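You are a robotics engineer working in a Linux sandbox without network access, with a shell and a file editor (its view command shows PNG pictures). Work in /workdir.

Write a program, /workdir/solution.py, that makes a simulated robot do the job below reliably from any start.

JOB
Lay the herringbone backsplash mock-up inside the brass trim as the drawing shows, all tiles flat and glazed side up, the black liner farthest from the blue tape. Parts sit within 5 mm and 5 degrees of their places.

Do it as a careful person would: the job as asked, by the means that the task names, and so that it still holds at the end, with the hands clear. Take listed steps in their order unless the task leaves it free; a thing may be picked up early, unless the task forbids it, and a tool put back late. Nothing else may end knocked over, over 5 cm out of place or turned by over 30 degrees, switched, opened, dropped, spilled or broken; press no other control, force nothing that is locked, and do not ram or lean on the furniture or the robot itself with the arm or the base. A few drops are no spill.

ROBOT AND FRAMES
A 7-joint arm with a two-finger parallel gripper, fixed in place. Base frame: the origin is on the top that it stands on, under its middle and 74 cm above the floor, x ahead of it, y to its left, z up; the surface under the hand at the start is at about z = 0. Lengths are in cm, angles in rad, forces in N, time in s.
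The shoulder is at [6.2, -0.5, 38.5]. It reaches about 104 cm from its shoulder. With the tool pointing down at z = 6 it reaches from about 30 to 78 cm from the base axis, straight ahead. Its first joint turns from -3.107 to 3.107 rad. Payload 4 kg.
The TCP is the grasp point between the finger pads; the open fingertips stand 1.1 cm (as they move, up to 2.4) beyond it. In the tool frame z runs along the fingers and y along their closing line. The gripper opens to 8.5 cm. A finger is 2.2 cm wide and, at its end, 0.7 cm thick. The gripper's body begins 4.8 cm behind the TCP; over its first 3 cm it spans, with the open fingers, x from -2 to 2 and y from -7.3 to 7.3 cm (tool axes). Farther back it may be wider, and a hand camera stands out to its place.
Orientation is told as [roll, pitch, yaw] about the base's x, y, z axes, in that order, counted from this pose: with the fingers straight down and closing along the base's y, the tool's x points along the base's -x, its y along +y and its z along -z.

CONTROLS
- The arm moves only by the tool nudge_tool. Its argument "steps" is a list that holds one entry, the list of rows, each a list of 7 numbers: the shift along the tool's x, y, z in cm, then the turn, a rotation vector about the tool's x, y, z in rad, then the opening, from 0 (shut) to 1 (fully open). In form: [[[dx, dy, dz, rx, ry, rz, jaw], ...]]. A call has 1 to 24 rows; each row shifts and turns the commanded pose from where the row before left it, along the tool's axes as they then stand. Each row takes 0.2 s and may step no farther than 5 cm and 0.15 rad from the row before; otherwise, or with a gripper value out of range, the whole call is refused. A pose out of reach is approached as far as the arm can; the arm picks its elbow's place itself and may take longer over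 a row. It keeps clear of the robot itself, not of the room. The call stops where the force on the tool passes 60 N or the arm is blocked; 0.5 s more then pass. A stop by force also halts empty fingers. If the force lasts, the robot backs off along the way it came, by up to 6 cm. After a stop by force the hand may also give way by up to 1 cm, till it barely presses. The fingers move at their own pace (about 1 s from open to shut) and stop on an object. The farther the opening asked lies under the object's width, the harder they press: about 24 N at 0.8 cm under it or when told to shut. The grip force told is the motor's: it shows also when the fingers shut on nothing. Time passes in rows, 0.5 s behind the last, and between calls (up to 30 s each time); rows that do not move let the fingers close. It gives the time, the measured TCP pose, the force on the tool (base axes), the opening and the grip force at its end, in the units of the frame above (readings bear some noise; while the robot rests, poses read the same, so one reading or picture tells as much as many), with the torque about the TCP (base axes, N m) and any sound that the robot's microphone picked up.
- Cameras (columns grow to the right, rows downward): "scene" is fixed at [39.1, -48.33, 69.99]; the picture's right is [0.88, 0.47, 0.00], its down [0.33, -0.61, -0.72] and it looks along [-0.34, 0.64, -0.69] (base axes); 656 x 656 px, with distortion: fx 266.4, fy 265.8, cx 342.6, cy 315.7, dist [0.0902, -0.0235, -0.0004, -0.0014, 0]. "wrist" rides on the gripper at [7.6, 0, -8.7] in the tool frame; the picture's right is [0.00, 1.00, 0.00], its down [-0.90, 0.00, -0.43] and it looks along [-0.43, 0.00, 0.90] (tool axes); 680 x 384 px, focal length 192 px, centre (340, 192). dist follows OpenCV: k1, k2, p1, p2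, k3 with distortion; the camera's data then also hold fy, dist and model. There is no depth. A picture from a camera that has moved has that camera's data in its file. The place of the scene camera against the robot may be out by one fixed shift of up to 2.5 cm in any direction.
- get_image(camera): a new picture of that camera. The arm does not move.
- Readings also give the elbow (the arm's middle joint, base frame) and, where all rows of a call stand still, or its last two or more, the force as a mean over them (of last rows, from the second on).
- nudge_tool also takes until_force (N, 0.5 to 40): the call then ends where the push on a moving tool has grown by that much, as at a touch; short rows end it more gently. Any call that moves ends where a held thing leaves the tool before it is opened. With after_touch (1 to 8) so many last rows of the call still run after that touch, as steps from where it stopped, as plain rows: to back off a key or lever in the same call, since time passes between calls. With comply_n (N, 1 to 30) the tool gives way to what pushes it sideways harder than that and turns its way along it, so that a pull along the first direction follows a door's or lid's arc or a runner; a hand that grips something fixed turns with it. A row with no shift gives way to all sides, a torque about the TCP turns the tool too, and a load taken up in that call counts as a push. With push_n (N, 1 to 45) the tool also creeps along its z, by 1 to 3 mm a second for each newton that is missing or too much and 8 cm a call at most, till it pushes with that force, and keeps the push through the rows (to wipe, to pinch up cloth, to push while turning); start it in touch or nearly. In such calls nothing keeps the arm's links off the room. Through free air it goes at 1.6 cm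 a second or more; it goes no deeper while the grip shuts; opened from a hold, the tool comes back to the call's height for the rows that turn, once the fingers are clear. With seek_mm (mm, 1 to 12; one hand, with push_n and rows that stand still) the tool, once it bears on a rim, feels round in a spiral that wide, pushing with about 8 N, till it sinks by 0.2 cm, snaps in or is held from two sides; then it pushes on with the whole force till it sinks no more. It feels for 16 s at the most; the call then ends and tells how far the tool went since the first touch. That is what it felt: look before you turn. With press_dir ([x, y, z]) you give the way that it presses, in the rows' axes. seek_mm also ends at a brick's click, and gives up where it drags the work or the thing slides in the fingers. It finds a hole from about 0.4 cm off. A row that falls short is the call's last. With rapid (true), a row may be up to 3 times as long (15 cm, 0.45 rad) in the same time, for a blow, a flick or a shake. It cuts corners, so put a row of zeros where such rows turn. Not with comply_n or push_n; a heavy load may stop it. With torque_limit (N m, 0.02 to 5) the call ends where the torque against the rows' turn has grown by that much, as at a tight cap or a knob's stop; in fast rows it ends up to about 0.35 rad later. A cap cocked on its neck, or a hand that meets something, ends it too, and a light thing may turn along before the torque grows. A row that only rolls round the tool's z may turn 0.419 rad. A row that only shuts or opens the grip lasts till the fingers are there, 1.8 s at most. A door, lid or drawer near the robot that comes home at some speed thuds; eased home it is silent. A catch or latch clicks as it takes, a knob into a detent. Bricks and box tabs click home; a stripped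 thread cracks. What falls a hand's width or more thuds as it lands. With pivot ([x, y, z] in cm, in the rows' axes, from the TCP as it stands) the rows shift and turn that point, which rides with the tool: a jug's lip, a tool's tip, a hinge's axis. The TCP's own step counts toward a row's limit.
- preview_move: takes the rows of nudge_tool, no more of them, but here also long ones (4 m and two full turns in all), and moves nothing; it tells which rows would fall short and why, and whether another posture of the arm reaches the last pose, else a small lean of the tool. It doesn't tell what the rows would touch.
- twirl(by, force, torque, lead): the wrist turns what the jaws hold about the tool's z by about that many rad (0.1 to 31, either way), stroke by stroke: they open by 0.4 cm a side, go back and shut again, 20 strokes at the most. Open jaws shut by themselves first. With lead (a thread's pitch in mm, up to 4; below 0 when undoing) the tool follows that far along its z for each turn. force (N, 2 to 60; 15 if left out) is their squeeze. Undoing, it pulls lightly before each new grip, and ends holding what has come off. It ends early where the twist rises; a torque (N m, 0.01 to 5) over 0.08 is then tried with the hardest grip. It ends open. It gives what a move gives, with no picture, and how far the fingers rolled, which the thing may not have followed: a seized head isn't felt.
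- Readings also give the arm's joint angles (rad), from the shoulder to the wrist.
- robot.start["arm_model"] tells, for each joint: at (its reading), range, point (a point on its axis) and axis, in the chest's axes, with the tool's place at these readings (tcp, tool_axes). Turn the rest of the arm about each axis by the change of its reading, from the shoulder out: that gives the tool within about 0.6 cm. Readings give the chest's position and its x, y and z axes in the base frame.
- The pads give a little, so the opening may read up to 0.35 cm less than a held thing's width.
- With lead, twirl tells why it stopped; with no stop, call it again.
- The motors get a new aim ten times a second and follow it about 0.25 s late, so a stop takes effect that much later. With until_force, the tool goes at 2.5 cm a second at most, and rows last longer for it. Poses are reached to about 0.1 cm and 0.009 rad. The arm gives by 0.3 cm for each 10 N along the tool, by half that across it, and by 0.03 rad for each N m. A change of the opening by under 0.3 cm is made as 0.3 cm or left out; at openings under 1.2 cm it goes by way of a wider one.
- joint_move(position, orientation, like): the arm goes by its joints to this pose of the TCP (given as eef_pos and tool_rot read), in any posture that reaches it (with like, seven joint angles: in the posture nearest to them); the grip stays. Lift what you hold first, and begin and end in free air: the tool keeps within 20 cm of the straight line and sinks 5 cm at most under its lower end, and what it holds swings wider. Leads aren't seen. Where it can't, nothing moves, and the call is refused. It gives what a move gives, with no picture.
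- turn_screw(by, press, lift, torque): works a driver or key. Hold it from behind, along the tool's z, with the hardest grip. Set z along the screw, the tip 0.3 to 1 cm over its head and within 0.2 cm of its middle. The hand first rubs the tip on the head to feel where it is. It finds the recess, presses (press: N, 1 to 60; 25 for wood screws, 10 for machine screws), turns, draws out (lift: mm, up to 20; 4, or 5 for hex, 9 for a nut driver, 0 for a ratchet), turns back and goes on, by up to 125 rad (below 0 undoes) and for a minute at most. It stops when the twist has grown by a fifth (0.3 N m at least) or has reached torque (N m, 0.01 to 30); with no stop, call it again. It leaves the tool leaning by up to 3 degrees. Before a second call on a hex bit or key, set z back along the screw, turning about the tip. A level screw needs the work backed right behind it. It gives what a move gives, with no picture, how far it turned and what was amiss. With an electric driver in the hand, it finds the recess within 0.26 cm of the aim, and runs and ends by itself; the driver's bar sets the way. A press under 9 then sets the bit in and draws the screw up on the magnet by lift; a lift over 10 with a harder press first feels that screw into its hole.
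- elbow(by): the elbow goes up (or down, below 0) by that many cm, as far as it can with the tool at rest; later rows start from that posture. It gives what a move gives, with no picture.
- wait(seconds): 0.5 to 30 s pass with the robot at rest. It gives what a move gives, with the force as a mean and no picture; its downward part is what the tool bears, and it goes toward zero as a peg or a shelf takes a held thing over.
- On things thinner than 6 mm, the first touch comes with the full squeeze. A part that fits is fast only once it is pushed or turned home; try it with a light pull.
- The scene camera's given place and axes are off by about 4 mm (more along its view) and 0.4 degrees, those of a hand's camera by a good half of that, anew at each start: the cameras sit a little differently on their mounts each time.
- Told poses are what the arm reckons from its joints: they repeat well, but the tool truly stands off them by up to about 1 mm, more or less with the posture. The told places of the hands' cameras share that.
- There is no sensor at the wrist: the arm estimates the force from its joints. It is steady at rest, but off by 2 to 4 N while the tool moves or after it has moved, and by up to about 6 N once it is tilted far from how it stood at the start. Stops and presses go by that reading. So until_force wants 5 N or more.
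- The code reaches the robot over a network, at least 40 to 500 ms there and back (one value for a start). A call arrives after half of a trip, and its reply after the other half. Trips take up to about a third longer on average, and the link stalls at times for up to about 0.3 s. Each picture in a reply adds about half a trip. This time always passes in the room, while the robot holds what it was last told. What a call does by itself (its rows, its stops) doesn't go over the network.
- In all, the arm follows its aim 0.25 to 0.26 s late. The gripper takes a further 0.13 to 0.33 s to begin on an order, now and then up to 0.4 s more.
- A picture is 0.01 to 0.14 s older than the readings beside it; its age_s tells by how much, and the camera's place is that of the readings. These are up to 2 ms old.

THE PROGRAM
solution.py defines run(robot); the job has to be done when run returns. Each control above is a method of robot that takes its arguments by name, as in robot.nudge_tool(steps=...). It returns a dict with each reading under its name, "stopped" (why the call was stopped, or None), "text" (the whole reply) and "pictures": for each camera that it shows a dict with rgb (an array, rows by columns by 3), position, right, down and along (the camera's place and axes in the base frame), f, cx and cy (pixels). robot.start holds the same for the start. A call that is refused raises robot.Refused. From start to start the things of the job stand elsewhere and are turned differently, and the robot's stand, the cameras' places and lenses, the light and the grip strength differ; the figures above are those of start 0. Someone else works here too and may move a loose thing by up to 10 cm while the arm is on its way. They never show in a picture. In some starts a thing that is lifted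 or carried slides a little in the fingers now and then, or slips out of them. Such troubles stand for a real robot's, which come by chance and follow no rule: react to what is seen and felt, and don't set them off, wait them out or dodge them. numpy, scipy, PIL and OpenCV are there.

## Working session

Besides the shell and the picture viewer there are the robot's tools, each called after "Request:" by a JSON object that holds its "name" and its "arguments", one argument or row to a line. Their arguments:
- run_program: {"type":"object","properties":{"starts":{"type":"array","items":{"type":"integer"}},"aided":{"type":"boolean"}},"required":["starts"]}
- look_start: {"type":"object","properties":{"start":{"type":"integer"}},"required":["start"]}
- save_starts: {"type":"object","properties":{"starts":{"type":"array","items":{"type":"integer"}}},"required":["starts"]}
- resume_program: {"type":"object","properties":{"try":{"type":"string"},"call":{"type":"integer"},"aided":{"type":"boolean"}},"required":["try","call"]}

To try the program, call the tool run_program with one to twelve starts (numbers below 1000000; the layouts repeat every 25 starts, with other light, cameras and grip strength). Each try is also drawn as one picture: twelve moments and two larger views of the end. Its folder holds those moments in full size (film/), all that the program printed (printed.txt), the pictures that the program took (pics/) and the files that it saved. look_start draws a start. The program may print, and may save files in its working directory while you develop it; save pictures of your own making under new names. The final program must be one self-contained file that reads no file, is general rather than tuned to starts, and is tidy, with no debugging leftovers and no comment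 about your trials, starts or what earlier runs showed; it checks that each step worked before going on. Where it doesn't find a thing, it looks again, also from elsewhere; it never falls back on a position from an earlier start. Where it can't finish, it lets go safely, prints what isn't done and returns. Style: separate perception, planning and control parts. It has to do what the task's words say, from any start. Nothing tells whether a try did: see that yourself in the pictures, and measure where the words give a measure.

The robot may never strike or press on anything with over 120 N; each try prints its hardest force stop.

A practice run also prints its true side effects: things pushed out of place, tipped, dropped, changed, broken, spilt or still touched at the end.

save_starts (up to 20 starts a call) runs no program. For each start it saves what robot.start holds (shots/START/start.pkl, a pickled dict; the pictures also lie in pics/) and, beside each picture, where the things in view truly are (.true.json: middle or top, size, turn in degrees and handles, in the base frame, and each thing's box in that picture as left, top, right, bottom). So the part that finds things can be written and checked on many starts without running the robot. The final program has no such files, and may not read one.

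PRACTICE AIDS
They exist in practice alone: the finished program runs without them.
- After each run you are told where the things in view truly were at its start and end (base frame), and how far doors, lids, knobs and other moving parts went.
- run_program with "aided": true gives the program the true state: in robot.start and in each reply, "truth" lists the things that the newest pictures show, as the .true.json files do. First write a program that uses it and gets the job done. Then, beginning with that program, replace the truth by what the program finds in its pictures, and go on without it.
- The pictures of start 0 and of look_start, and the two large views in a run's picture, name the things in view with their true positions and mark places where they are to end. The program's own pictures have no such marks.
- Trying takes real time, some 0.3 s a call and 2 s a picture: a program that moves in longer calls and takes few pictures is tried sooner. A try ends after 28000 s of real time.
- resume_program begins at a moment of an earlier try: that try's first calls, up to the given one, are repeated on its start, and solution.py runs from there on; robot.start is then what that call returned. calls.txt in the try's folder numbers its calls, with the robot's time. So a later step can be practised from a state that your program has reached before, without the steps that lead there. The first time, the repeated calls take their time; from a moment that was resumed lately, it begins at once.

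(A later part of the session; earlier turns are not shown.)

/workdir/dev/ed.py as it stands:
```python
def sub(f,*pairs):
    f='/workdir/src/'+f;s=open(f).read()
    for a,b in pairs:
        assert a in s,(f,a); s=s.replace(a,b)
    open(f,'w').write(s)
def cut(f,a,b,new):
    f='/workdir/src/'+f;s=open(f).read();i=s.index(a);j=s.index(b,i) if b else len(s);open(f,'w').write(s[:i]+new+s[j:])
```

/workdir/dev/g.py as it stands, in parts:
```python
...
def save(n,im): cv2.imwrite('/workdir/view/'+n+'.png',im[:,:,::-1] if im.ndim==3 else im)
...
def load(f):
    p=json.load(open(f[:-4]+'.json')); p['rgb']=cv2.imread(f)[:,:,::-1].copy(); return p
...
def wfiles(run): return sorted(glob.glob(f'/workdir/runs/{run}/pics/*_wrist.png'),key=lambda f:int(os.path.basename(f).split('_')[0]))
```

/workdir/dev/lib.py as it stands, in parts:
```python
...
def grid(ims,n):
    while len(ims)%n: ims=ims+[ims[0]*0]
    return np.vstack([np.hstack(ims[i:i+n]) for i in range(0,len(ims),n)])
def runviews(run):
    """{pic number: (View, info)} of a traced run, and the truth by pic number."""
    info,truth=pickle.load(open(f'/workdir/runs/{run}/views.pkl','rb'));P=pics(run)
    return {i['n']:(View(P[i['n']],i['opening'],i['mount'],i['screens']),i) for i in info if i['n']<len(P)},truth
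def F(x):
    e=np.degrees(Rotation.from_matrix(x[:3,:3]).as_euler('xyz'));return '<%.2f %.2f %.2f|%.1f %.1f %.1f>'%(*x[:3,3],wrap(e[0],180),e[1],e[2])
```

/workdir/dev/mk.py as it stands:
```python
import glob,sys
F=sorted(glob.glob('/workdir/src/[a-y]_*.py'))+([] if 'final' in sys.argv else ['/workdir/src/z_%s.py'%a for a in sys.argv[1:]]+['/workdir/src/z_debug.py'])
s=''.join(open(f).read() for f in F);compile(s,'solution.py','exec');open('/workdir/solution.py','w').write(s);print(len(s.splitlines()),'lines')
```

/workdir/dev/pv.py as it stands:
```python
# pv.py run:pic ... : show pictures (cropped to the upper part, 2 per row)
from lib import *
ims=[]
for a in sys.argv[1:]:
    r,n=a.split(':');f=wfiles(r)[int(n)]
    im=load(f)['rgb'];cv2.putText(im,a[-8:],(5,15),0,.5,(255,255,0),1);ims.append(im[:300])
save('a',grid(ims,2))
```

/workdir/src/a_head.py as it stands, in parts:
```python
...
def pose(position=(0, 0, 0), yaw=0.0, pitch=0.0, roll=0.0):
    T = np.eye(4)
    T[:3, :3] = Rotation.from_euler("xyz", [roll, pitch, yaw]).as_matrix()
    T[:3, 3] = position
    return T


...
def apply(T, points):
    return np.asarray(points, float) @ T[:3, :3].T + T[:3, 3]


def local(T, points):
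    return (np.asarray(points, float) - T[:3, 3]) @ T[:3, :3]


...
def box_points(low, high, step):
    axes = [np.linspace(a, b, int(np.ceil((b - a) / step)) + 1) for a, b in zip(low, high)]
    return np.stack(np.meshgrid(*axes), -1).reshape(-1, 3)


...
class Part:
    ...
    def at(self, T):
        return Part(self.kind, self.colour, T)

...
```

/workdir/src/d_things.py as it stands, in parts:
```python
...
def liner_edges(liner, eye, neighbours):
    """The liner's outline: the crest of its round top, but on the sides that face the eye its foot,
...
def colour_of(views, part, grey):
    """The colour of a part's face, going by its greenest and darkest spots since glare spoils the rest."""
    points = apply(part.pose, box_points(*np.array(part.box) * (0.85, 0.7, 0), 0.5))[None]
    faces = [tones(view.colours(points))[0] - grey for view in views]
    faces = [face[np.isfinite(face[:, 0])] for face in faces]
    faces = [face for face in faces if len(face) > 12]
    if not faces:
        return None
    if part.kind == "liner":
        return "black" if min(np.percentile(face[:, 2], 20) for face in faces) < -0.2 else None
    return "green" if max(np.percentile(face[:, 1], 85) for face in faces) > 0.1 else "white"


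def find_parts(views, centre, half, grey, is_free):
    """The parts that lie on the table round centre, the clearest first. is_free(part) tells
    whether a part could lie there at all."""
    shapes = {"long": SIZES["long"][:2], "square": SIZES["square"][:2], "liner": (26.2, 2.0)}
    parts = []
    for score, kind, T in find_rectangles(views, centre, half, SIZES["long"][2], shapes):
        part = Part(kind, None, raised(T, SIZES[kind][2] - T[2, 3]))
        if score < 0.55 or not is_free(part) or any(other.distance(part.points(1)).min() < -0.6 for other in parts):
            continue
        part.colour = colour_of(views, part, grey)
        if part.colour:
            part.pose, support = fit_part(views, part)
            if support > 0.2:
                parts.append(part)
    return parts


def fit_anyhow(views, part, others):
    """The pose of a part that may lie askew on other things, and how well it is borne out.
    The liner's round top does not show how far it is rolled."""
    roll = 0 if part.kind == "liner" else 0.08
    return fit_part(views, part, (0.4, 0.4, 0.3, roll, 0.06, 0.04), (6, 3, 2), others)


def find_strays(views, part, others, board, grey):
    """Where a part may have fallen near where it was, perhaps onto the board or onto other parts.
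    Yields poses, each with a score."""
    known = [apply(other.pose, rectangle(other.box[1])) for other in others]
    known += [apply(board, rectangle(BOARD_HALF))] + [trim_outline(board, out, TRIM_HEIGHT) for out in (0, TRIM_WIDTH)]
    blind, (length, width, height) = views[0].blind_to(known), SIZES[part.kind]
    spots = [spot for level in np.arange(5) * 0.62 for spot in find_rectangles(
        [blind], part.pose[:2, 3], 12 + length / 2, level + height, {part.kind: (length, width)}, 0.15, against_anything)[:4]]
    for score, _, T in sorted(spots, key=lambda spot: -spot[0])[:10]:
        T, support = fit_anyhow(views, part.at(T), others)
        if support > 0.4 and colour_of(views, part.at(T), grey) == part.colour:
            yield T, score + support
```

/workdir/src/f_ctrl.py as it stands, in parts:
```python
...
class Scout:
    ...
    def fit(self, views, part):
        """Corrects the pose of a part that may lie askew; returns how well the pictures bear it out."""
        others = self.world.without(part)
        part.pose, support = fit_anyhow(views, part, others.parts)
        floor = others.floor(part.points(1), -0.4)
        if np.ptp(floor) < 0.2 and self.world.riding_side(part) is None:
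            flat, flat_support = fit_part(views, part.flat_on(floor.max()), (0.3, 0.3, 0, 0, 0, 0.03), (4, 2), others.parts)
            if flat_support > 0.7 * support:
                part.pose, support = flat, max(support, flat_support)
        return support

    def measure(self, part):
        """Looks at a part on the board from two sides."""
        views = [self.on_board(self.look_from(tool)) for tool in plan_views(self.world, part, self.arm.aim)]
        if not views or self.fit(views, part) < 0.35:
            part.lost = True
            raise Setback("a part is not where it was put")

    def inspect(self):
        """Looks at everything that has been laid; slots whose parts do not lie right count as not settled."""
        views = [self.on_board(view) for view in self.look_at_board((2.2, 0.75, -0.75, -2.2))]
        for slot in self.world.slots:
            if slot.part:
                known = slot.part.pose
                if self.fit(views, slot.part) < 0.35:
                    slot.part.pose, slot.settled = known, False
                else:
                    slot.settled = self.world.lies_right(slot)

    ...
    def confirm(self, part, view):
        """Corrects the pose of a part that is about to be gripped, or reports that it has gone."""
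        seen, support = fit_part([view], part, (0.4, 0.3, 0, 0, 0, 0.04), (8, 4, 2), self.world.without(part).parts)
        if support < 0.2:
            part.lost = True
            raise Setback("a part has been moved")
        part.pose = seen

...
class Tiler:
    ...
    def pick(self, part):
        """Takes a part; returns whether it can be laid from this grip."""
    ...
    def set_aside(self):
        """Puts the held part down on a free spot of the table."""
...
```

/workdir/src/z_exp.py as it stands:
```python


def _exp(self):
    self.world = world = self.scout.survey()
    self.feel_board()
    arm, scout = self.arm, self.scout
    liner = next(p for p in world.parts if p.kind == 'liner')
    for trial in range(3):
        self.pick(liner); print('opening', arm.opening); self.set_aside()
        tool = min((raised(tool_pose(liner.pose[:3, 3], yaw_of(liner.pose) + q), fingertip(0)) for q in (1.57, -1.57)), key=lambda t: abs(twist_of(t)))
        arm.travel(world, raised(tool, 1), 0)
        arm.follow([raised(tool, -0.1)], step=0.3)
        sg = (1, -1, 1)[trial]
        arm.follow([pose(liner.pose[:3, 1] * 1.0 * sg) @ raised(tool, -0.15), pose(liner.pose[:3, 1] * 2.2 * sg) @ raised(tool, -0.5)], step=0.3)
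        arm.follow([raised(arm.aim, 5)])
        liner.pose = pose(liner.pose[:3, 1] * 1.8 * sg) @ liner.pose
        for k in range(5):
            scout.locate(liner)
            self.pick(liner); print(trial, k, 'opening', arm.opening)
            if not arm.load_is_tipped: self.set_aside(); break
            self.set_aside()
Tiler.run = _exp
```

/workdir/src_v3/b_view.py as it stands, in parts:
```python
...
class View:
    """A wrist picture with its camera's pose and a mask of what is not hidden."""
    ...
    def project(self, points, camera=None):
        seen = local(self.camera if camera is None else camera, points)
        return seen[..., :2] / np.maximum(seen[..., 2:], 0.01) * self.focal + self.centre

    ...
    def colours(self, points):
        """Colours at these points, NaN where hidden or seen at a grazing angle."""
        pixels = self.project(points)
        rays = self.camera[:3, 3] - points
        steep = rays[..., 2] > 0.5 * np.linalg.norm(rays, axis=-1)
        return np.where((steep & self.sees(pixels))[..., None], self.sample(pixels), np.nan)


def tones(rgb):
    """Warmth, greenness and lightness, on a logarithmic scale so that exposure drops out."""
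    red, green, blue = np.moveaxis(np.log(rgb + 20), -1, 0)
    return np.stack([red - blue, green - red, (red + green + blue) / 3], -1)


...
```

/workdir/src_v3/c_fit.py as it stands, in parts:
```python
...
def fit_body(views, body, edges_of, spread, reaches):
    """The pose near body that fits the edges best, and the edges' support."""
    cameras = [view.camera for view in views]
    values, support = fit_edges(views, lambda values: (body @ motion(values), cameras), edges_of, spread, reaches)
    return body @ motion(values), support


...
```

```bash
cd /workdir && grep -v 'joint\|nudge' runs/025_start304/log.txt | grep -A22 '^>locate' | head -48 | cut -c1-100; cd dev; python3 pv.py 025_start304:16 025_start304:17 025_start304:28 025_start304:29
```

```text
>locate black-liner<50.29 18.59 2.00|0.0 0.0 20.6>
  #55 pic 16
  #58 pic 17
   fit <0.40 -0.10 0.50|0.0 0.2 1.0> 0.17
   fit <-0.20 -0.04 0.32|-0.0 1.6 -0.5> 0.18
   fit <-0.16 0.10 -0.72|0.0 -5.7 -0.7> 0.19
   fit <-0.01 0.09 -0.34|0.0 1.3 0.4> 0.11
   fit <0.63 0.10 0.31|0.0 8.5 0.5> 0.07
   fit <-0.50 0.15 0.17|0.0 -6.2 -0.3> 0.13
   fit <-0.15 -0.07 -0.02|0.1 -3.9 -3.9> 0.32
   fit <0.02 -0.13 0.42|0.0 -3.0 -0.2> 0.09
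   fit <-0.00 -0.02 -0.00|0.0 -0.2 -0.2> 0.08
   fit <-0.00 -0.05 0.05|0.0 -1.8 -0.6> 0.09
  #61 pic 18
  #64 pic 19
   fit <-0.36 -0.20 0.21|-0.0 -2.6 1.0> 0.21
   fit <0.22 -0.18 -0.01|-0.0 -1.6 0.9> 0.22
   fit <-0.26 -0.44 -0.72|-0.0 -2.5 0.1> 0.20
   fit <0.49 -0.48 -0.90|-0.0 -0.2 0.6> 0.41
   fit <-0.04 0.08 -0.20|0.0 -3.9 -0.7> 0.07
   fit <-0.20 0.22 -0.05|0.0 -1.9 -1.7> 0.12
   fit <-0.08 -0.08 -0.19|-0.0 -5.3 0.5> 0.30
   fit <-0.21 0.19 -0.04|0.0 -1.7 -1.8> 0.23
--
>locate black-liner<50.29 18.59 2.00|0.0 0.0 20.6>
  #96 pic 28
  #99 pic 29
   fit <0.16 -0.31 0.14|-0.0 -0.5 0.7> 0.17
   fit <0.32 -0.42 -0.06|-0.0 -0.1 0.5> 0.20
   fit <-0.23 -0.61 -0.17|-0.0 -0.7 0.1> 0.48
   fit <0.10 -0.37 0.31|-0.0 -2.4 1.4> 0.51
   fit <-0.30 -0.39 -0.09|-0.0 1.4 -0.8> 0.55
   fit <-0.41 -0.69 -0.53|0.0 -0.6 -2.6> 0.57
   fit <-0.13 -0.58 -0.19|0.0 -0.8 -2.4> 0.54
   fit <0.11 0.05 0.59|0.0 6.0 0.7> 0.08
   fit <0.42 -0.21 0.58|0.0 1.0 0.2> 0.43
   fit <-0.26 -0.16 -0.13|-0.0 -0.8 0.2> 0.12
   fit <0.00 -0.07 -0.12|-0.0 0.6 -0.3> 0.55
   fit <-0.07 0.12 0.00|0.0 0.0 1.2> 0.55
=located True black-liner<63.09 29.97 2.00|0.0 0.0 135.0>
  #103 pic 30
>refresh
=seen 1
>confirm black-liner<63.09 29.97 2.00|0.0 0.0 135.0> 
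   fit <0.14 -0.12 0.00|0.0 0.0 -0.0> 0.15
!confirm Setback('a part has been moved')
!approach Setback('a part has been moved')
```

View /workdir/view/a.png

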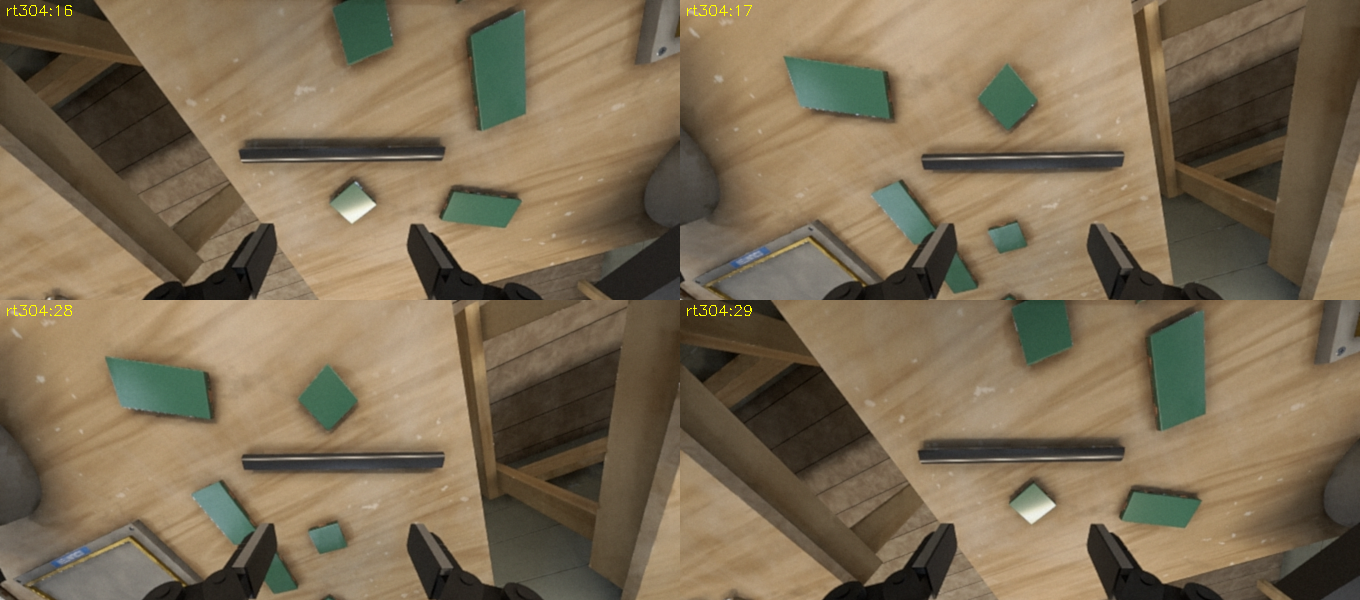

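```bash
cd /workdir/dev && cat > t31.py <<'EOF'
from lib import *
V,_=runviews('025_start304');vs=[V[16][0],V[17][0]]
p=Part('liner','black',pose((50.5,18.3,2.0),np.radians(22)))
T,s=fit_anyhow(vs,p,[]);print(F(T),s)
print(fit_body(vs,T,lambda eye:liner_edges(p,eye,[]),(.01,.01,0,0,0,0),(3,))[1].tolist())
ims=[]
for v in vs:
    S=4;im=cv2.resize(v.rgb,None,fx=S,fy=S,interpolation=cv2.INTER_CUBIC).clip(0,255).astype(np.uint8)
    for q,col in ((p,(0,0,255)),(p.at(T),(255,0,0))):
        for e in liner_edges(q,local(q.pose,v.camera[:3,3]),[]):
            for u in v.project(apply(q.pose,e.points)): cv2.circle(im,tuple(((u+.5)*S-.5).round().astype(int).tolist()),1,col,-1)
    x,y=(v.project(p.pose[None,:3,3])[0]*S).astype(int);ims.append(im[y-80:y+80,x-480:x+480])
save('a',grid(ims,1))
EOF
python3 t31.py
```

```text
<50.84 18.04 2.15|0.0 -0.7 21.8> 0.17550000000000002
[[0, 4], [4, 4], [49, 50], [12, 50], [0, 4], [4, 4], [16, 50], [50, 50]]
```

View /workdir/view/a.png

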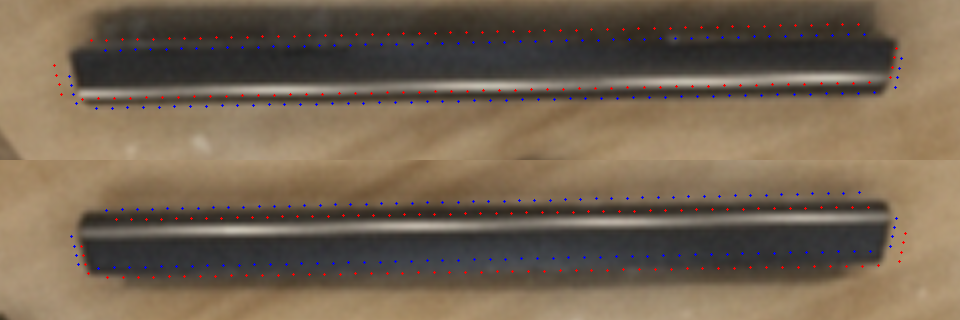

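```bash
cd /workdir/dev && cat > t32.py <<'EOF'
from lib import *
def stat(v,part,grey):
    pts=apply(part.pose,box_points(*np.array(part.box)*(.85,.7,0),.5)-(0,0,.4))[None]
    f=tones(v.colours(pts))[0]-grey;f=f[np.isfinite(f[:,0])]
    return np.r_[np.percentile(f[:,2],[20,50]),np.median(f[:,0])] if len(f)>40 else None
for d in sorted(glob.glob('/workdir/runs/021_*')+glob.glob('/workdir/runs/017_*')):
    run=os.path.basename(d);info,_=pickle.load(open(d+'/views.pkl','rb'));fs=wfiles(run)
    I=[i for i in info if i['parts'] and len(i['parts'])==13 and i['load'] is None and i['opening']>8]
    a=[];b=[];c=[]
    for i in I[:25:2]+I[-6:]:
        v=View(load(fs[i['n']]),i['opening'],i['mount'],i['screens'])
        p=next(Part(*x) for x in i['parts'] if x[0]=='liner');s=stat(v,p,i['grey'])
        if s is not None: (a if p.pose[2,3]<2.5 else c).append(s)
        s=stat(v,p.at(i['board']@pose((0,12.9,2.1))),i['grey'])
        if s is not None: b.append(s)
    f=lambda a:' '.join('%5.2f..%5.2f'%(x.min(),x.max()) for x in np.array(a).T) if a else '-'
    print(run[-3:],'table',f(a),'| laid',f(c),'| margin',f(b))
EOF
python3 t32.py
```

```text
201 table -0.82..-0.64 -0.66..-0.55 -0.10..-0.05 | laid -0.85..-0.65 -0.78..-0.50 -0.10..-0.03 | margin -0.63..-0.03 -0.35.. 0.07 -0.01.. 0.28
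202 table -0.99..-0.75 -0.71..-0.60 -0.10..-0.03 | laid -0.84..-0.71 -0.76..-0.60 -0.08..-0.04 | margin -0.78..-0.01 -0.37.. 0.02  0.01.. 0.28
205 table -0.74..-0.52 -0.68..-0.45 -0.13..-0.07 | laid -0.79..-0.67 -0.66..-0.54 -0.10..-0.04 | margin -0.47.. 0.02 -0.18.. 0.08  0.02.. 0.28
206 table -0.85..-0.76 -0.78..-0.66 -0.09..-0.01 | laid -0.95..-0.79 -0.87..-0.68 -0.08..-0.04 | margin -0.81..-0.09 -0.42..-0.02 -0.00.. 0.28
207 table -0.84..-0.66 -0.66..-0.58 -0.14..-0.07 | laid -0.95..-0.74 -0.83..-0.65 -0.13..-0.04 | margin -0.67..-0.16 -0.29..-0.07 -0.00.. 0.28
208 table -0.91..-0.56 -0.63..-0.27 -0.11..-0.00 | laid - | margin -0.55..-0.18 -0.27..-0.01  0.01.. 0.25
209 table -0.78..-0.66 -0.68..-0.57 -0.17..-0.12 | laid -0.85..-0.80 -0.74..-0.71 -0.11..-0.03 | margin -0.49..-0.12 -0.19..-0.07  0.01.. 0.26
211 table -0.91..-0.62 -0.68..-0.50 -0.08..-0.00 | laid -0.79..-0.65 -0.65..-0.54 -0.07..-0.02 | margin -0.29.. 0.03 -0.14.. 0.06 -0.01.. 0.29
212 table -0.80..-0.62 -0.71..-0.49 -0.09.. 0.01 | laid -0.83..-0.66 -0.75..-0.60 -0.07..-0.04 | margin -0.33..-0.02 -0.15.. 0.03 -0.00.. 0.28
213 table -0.89..-0.76 -0.78..-0.59 -0.12..-0.07 | laid -0.85..-0.74 -0.72..-0.51 -0.11..-0.03 | margin -0.83..-0.13 -0.36..-0.07 -0.00.. 0.27
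302 table -0.96..-0.69 -0.84..-0.56 -0.09..-0.04 | laid -0.93..-0.79 -0.80..-0.72 -0.09..-0.05 | margin -0.83.. 0.05 -0.28.. 0.07  0.01.. 0.28
308 table -0.74..-0.63 -0.63..-0.30 -0.08.. 0.00 | laid -0.83..-0.69 -0.73..-0.56 -0.08..-0.03 | margin -0.68..-0.18 -0.39..-0.11  0.00.. 0.26
309 table -0.78..-0.54 -0.70..-0.44 -0.15..-0.07 | laid -0.89..-0.75 -0.79..-0.60 -0.09..-0.02 | margin -0.69.. 0.02 -0.30.. 0.08 -0.01.. 0.27
315 table -0.79..-0.60 -0.72..-0.51 -0.10..-0.07 | laid - | margin -0.46.. 0.09 -0.16.. 0.11  0.01.. 0.29
316 table -0.82..-0.66 -0.69..-0.56 -0.07..-0.05 | laid -0.88..-0.76 -0.81..-0.68 -0.07..-0.04 | margin -0.91.. 0.05 -0.30.. 0.07  0.01.. 0.28
318 table -0.90..-0.51 -0.67..-0.42 -0.08..-0.01 | laid -0.82..-0.72 -0.71..-0.55 -0.08..-0.03 | margin -0.60..-0.03 -0.22.. 0.01  0.01.. 0.28
319 table -0.88..-0.58 -0.82..-0.48 -0.06..-0.04 | laid -0.85..-0.69 -0.76..-0.51 -0.08..-0.05 | margin -0.86..-0.08 -0.36..-0.00 -0.00.. 0.27
320 table -0.91..-0.55 -0.79..-0.44 -0.14..-0.04 | laid -0.85..-0.75 -0.77..-0.65 -0.14..-0.04 | margin -0.85.. 0.02 -0.32.. 0.04 -0.00.. 0.27
321 table -0.94..-0.69 -0.72..-0.47 -0.08..-0.02 | laid -0.86..-0.70 -0.77..-0.59 -0.07..-0.02 | margin -0.45.. 0.02 -0.19.. 0.06 -0.00.. 0.28
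323 table -0.70..-0.56 -0.58..-0.39 -0.10..-0.02 | laid -1.01..-0.67 -0.94..-0.49 -0.09.. 0.01 | margin -0.65.. 0.02 -0.28.. 0.09 -0.01.. 0.28
```

```bash
cd /workdir/dev && sed -i 's/return np.r_\[np.percentile(f\[:,2\],\[20,50\]),np.median(f\[:,0\])\]/return np.percentile(f@(2,0,1),[50,70])/; s/-(0,0,.4))/-(0,0,.3))/' t32.py && python3 t32.py
```

```text
201 table -0.83..-0.71 -0.80..-0.51 | laid -0.86..-0.72 -0.74.. 0.09 | margin -0.41.. 0.63 -0.13.. 0.67
202 table -0.88..-0.66 -0.76..-0.41 | laid -0.91..-0.71 -0.86..-0.39 | margin -0.26.. 0.56 -0.07.. 0.61
205 table -0.90..-0.65 -0.85..-0.58 | laid -0.83..-0.57 -0.77..-0.42 | margin -0.08.. 0.58 -0.01.. 0.66
206 table -0.96..-0.64 -0.88..-0.30 | laid -0.94..-0.68 -0.85..-0.43 | margin -0.22.. 0.53 -0.16.. 0.58
207 table -0.92..-0.76 -0.84..-0.34 | laid -1.00..-0.74 -0.83..-0.55 | margin -0.13.. 0.41 -0.08.. 0.47
208 table -0.79.. 0.09 -0.74.. 0.21 | laid - | margin -0.11.. 0.31 -0.08.. 0.42
209 table -0.96..-0.86 -0.91..-0.59 | laid -0.96..-0.58 -0.87..-0.47 | margin -0.12.. 0.45 -0.10.. 0.52
211 table -0.79..-0.55 -0.67..-0.11 | laid -0.73..-0.66 -0.65..-0.05 | margin -0.06.. 0.62 -0.02.. 0.65
212 table -0.84..-0.50 -0.78..-0.22 | laid -0.86..-0.72 -0.78..-0.21 | margin -0.08.. 0.53 -0.04.. 0.58
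213 table -0.97..-0.80 -0.91..-0.18 | laid -0.91..-0.68 -0.79..-0.02 | margin -0.26.. 0.45 -0.18.. 0.48
302 table -1.00..-0.76 -0.90..-0.03 | laid -0.95..-0.77 -0.89..-0.46 | margin -0.21.. 0.64 -0.09.. 0.66
308 table -0.77..-0.15 -0.73.. 0.05 | laid -0.82..-0.59 -0.75..-0.45 | margin -0.18.. 0.34 -0.11.. 0.39
309 table -0.81..-0.68 -0.77..-0.51 | laid -0.90..-0.70 -0.80..-0.50 | margin -0.24.. 0.59 -0.11.. 0.64
315 table -0.88..-0.68 -0.84..-0.59 | laid - | margin -0.09.. 0.70 -0.04.. 0.71
316 table -0.80..-0.62 -0.62..-0.32 | laid -0.85..-0.78 -0.80..-0.57 | margin -0.26.. 0.61 -0.14.. 0.64
318 table -0.84..-0.57 -0.61.. 0.20 | laid -0.86..-0.63 -0.77..-0.08 | margin -0.07.. 0.57  0.00.. 0.63
319 table -0.86..-0.43 -0.80..-0.00 | laid -0.83..-0.69 -0.74..-0.16 | margin -0.23.. 0.51 -0.16.. 0.56
320 table -0.97..-0.46 -0.85..-0.07 | laid -0.93..-0.71 -0.87..-0.45 | margin -0.24.. 0.58 -0.13.. 0.60
321 table -0.86..-0.62 -0.79..-0.01 | laid -0.87..-0.57 -0.77..-0.40 | margin -0.16.. 0.60 -0.08.. 0.64
323 table -0.80..-0.53 -0.65.. 0.13 | laid -0.93..-0.46 -0.82..-0.25 | margin -0.18.. 0.65 -0.13.. 0.68
```

```bash
cd /workdir/dev && python3 - <<'EOF'
from ed import *
sub('d_things.py',
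('''    points = apply(part.pose, box_points(*np.array(part.box) * (0.85, 0.7, 0), 0.5))[None]
''','''    points = apply(part.pose, box_points(*np.array(part.box) * (0.85, 0.7, 0), 0.5) - (0, 0, 0.3 * (part.kind == "liner")))[None]
'''),
('''        return "black" if min(np.percentile(face[:, 2], 20) for face in faces) < -0.2 else None
''','''        return "black" if np.median([np.median(face @ (2, 0, 1)) for face in faces]) < -0.35 else None
'''),
('''"""The colour of a part's face, going by its greenest and darkest spots since glare spoils the rest."""''',
 '''"""The colour of a part's face or None. A tile goes by its greenest spots, since glare spoils the rest;
    the liner has to be darker and colder than shadows are."""'''),
('''def find_parts(''','''def is_seen(views, part, grey, support, needed):
    """Whether a part is really there. The liner's edges change as it rolls, but its black gives it away."""
    return colour_of(views, part, grey) == "black" if part.kind == "liner" else support > needed


def find_parts('''),
('''            if support > 0.2:
                parts.append(part)''','''            if is_seen(views, part, grey, support, 0.2):
                parts.append(part)'''),
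('''        if support > 0.4 and colour_of(views, part.at(T), grey) == part.colour:''','''        if is_seen(views, part.at(T), grey, support, 0.4) and colour_of(views, part.at(T), grey) == part.colour:'''))
sub('f_ctrl.py',
('''returns how well the pictures bear it out."""''','''returns whether the pictures show it."""'''),
('''                part.pose, support = flat, max(support, flat_support)
        return support
''','''                part.pose, support = flat, max(support, flat_support)
        return is_seen(views, part, self.grey, support, 0.35)
'''),
('if not views or self.fit(views, part) < 0.35:','if not (views and self.fit(views, part)):'),
('if self.fit(views, slot.part) < 0.35:','if not self.fit(views, slot.part):'),
('''        if support < 0.2:
            part.lost = True''','''        if not is_seen([view], part.at(seen), self.grey, support, 0.2):
            part.lost = True'''))
EOF
cat t23.py; timeout 550 python3 t23.py 2>&1 | tail -30
```

```text
from lib import *
from multiprocessing import Pool
cv2.setNumThreads(1)
def one(d):
    run=d.split('/')[-1];info,_=pickle.load(open(d+'/views.pkl','rb'));files=sorted(glob.glob(d+'/pics/*_wrist.png'))
    L=open(d+'/log.txt').read();n=int([l for l in L[:L.index('>take_stock')].split('\n') if ' pic ' in l][-1].split()[-1])
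    i=info[n+1];vs=[View(load(files[k]),8.5,i['mount'],i['screens']) for k in range(1,n+1)]
    P=find_parts(vs,(20,0),80,i['grey'],lambda p:box_distance(local(i['board'],p.pose[:3,3])[:2],-BOARD_HALF,BOARD_HALF)>0)
    T=[t for t in truth(int(run[-3:])) if 'draw' not in t['name'] and ('tile' in t['name'] or 'liner' in t['name'])]
    e=[min(np.linalg.norm(p.pose[:2,3]-t['centre'][:2]) for p in P) for t in T]
    s=[fit_part(vs,p)[1] for p in P if p.colour=='white']
    return '%s:%d/%d e%.2f ws%.2f'%(run[-3:],len(P),len(T),max(e),min(s))
with Pool(2) as P: print('; '.join(P.map(one,sorted(glob.glob('/workdir/runs/01[67]_*')))))
103:13/13 e0.34 ws0.81; 110:13/13 e0.35 ws0.74; 114:13/13 e0.36 ws0.85; 201:13/13 e0.27 ws0.88; 202:13/13 e0.19 ws0.71; 205:13/13 e0.31 ws0.79; 206:13/13 e0.35 ws0.87; 207:13/13 e0.29 ws0.89; 208:13/13 e0.32 ws0.73; 209:13/13 e0.17 ws0.88; 211:13/13 e0.49 ws0.75; 212:13/13 e0.35 ws0.32; 213:13/13 e0.35 ws0.78
```

```bash
cd /workdir/dev && python3 - <<'EOF'
from ed import *
sub('f_ctrl.py',
('''        if not is_seen([view], part.at(seen), self.grey, support, 0.2):
''','''        may_be_tipped = part.found_at and colour_of([view], part.at(seen), self.grey) == "black"
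        if support < 0.2 and not may_be_tipped:
'''))
EOF
cd ..; python3 dev/mk.py exp
```

```text
1776 lines
```

Request:
{"name": "run_program", "arguments": {
  "starts": [304]
}}

```text
start 304: the program ran to its end; ended at 130 s after 64 calls; force stops 0; side effects: none; picture: runs/026_start304/film.png
truly, at the start (base frame, cm): long tile middle [37.4, 4.1, 0.6], turned -46.0 degrees; long tile middle [28.5, 18.7, 0.6], turned -167.0 degrees; long tile middle [46.5, -5.1, 0.6], turned -51.0 degrees; long tile middle [61.6, -12.1, 0.6], turned -22.0 degrees; long tile middle [-23.3, -41.8, 0.6], turned 24.0 degrees; long tile middle [-2.7, -34.0, 0.6], turned -63.0 degrees; long tile middle [13.3, -47.2, 0.6], turned 100.0 degrees; long tile middle [2.0, -50.2, 0.6], turned 132.0 degrees; square tile middle [53.0, 5.4, 0.6], turned 40.0 degrees; square tile middle [46.4, 24.4, 0.6], turned 155.0 degrees; square tile middle [-10.1, -45.2, 0.6], turned 165.0 degrees; square tile middle [4.8, -65.3, 0.6], turned -176.0 degrees; pencil liner middle [36.4, -10.6, 1.0], turned -42.0 degrees; tile drawing middle [47.4, -38.4, 13.3], turned -139.0 degrees; filler spreader middle [80.3, -14.1, 0.8], turned -115.0 degrees
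truly, at the end (base frame, cm): long tile middle [37.4, 4.1, 0.6], turned -46.0 degrees; long tile middle [28.5, 18.7, 0.6], turned -167.0 degrees; long tile middle [46.5, -5.1, 0.6], turned -51.0 degrees; long tile middle [61.6, -12.1, 0.6], turned -22.0 degrees; long tile middle [-23.3, -41.8, 0.6], turned 24.0 degrees; long tile middle [-2.7, -34.0, 0.6], turned -63.0 degrees; long tile middle [13.3, -47.2, 0.6], turned 100.0 degrees; long tile middle [2.0, -50.2, 0.6], turned 132.0 degrees; square tile middle [53.0, 5.4, 0.6], turned 40.0 degrees; square tile middle [46.4, 24.4, 0.6], turned 155.0 degrees; square tile middle [-10.1, -45.2, 0.6], turned 165.0 degrees; square tile middle [4.8, -65.3, 0.6], turned -176.0 degrees; pencil liner middle [57.0, 12.7, 0.8], turned 21.0 degrees
opening 1.64
Not finished: a part has been moved.
Not in place: the green long part at -8, -9 cm from the board's middle.
Not in place: the white square part at +0, -9 cm from the board's middle.
Not in place: the white long part at -10, -1 cm from the board's middle.
Not in place: the green long part at -3, -3 cm from the board's middle.
Not in place: the white long part at +5, -6 cm from the board's middle.
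Not in place: the green square part at +10, -9 cm from the board's middle.
Not in place: the green square part at -10, +7 cm from the board's middle.
Not in place: the white long part at -5, +4 cm from the board's middle.
Not in place: the green long part at +3, +2 cm from the board's middle.
Not in place: the white long part at +10, -1 cm from the board's middle.
Not in place: the white square part at +0, +7 cm from the board's middle.
Not in place: the green long part at +8, +7 cm from the board's middle.
Not in place: the black liner part at +0, +10 cm from the board's middle.
```

```bash
cd /workdir && grep -v 'joint\|nudge' runs/026_start304/log.txt | tail -20 | cut -c1-140; python3 - <<'EOF'
s=open('src/z_exp.py').read()
s=s.replace("""            self.pick(liner); print(trial""","""            try: self.pick(liner)
            except Setback as e: print(e); continue
            print(trial""").replace('range(5)','range(7)').replace('Tiler.run = _exp','Tiler.run = _exp\nWorld.lies_right = lambda *a: True\nSlot.part = True').replace("            self.set_aside()\nTiler","            self.set_aside()\n    world.slots = []\nTiler").replace('\nWorld.lies_right = lambda *a: True\nSlot.part = True','')
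open('src/z_exp.py','w').write(s)
EOF
python3 dev/mk.py exp
```

```text
   fit <-0.11 0.02 -0.27|-0.0 1.0 -3.4> 0.13
   fit <0.58 -0.12 0.78|0.0 -0.4 -0.3> 0.09
   fit <0.00 0.00 -0.01|-0.0 0.0 -0.1> 0.05
   fit <-0.53 0.06 -0.21|-0.0 -5.9 0.6> 0.11
   fit <0.04 0.06 0.19|-0.0 -1.3 0.5> 0.18
   fit <0.03 -0.05 0.00|0.0 0.0 -0.2> 0.18
=located True black-liner<50.65 18.21 2.00|0.0 0.0 21.2>
>pick black-liner<50.65 18.21 2.00|0.0 0.0 21.2>
>approach black-liner<50.65 18.21 2.00|0.0 0.0 21.2>
  #61 pic 18
>refresh
=seen 3
=approach black-liner<50.55 18.19 2.00|0.0 0.0 20.9> grip<52.89 19.08 3.20|0.0 0.0 20.9> o3.0 True
  #63 pic 19
>confirm black-liner<50.55 18.19 2.00|0.0 0.0 20.9> 
   fit <0.00 -0.28 0.00|0.0 0.0 -0.2> 0.01
!confirm Setback('a part has been moved')
!pick Setback('a part has been moved')
>leave
cpu 21.11
1779 lines
```

Request:
{"name": "run_program", "arguments": {
  "starts": [304]
}}

```text
start 304: the program ran to its end; ended at 1390 s after 666 calls; force stops 0; side effects: none; picture: runs/027_start304/film.png
truly, at the start (base frame, cm): long tile middle [37.4, 4.1, 0.6], turned -46.0 degrees; long tile middle [28.5, 18.7, 0.6], turned -167.0 degrees; long tile middle [46.5, -5.1, 0.6], turned -51.0 degrees; long tile middle [61.6, -12.1, 0.6], turned -22.0 degrees; long tile middle [-23.3, -41.8, 0.6], turned 24.0 degrees; long tile middle [-2.7, -34.0, 0.6], turned -63.0 degrees; long tile middle [13.3, -47.2, 0.6], turned 100.0 degrees; long tile middle [2.0, -50.2, 0.6], turned 132.0 degrees; square tile middle [53.0, 5.4, 0.6], turned 40.0 degrees; square tile middle [46.4, 24.4, 0.6], turned 155.0 degrees; square tile middle [-10.1, -45.2, 0.6], turned 165.0 degrees; square tile middle [4.8, -65.3, 0.6], turned -176.0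 degrees; pencil liner middle [36.4, -10.6, 1.0], turned -42.0 degrees; tile drawing middle [47.4, -38.4, 13.3], turned -139.0 degrees; filler spreader middle [80.3, -14.1, 0.8], turned -115.0 degrees
truly, at the end (base frame, cm): long tile middle [37.4, 4.1, 0.6], turned -46.0 degrees; long tile middle [28.5, 18.7, 0.6], turned -167.0 degrees; long tile middle [46.5, -5.1, 0.6], turned -51.0 degrees; long tile middle [61.6, -12.1, 0.6], turned -22.0 degrees; long tile middle [-23.3, -41.8, 0.6], turned 24.0 degrees; long tile middle [-2.7, -34.0, 0.6], turned -63.0 degrees; long tile middle [13.3, -47.2, 0.6], turned 100.0 degrees; long tile middle [2.0, -50.2, 0.6], turned 132.0 degrees; square tile middle [52.7, 5.0, 0.6], turned 45.0 degrees; square tile middle [46.4, 24.4, 0.6], turned 155.0 degrees; square tile middle [-10.1, -45.2, 0.6], turned 165.0 degrees; square tile middle [4.8, -65.3, 0.6], turned -176.0 degrees; pencil liner middle [58.0, 15.1, 0.8], turned 16.0 degrees; filler spreader middle [80.3, -14.1, 0.8], turned -115.0 degrees
opening 1.64
0 0 opening 2.0
0 1 opening 1.96
the grip missed
0 3 opening 2.0
0 4 opening 2.0
0 5 opening 2.0
0 6 opening 2.0
opening 2.0
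1 0 opening 1.96
1 1 opening 1.96
1 2 opening 1.96
1 3 opening 2.0
1 4 opening 2.0
1 5 opening 2.0
1 6 opening 2.0
opening 2.0
2 0 opening 2.0
2 1 opening 2.0
2 2 opening 2.0
2 3 opening 2.0
2 4 opening 2.0
2 5 opening 1.96
2 6 opening 1.96
```

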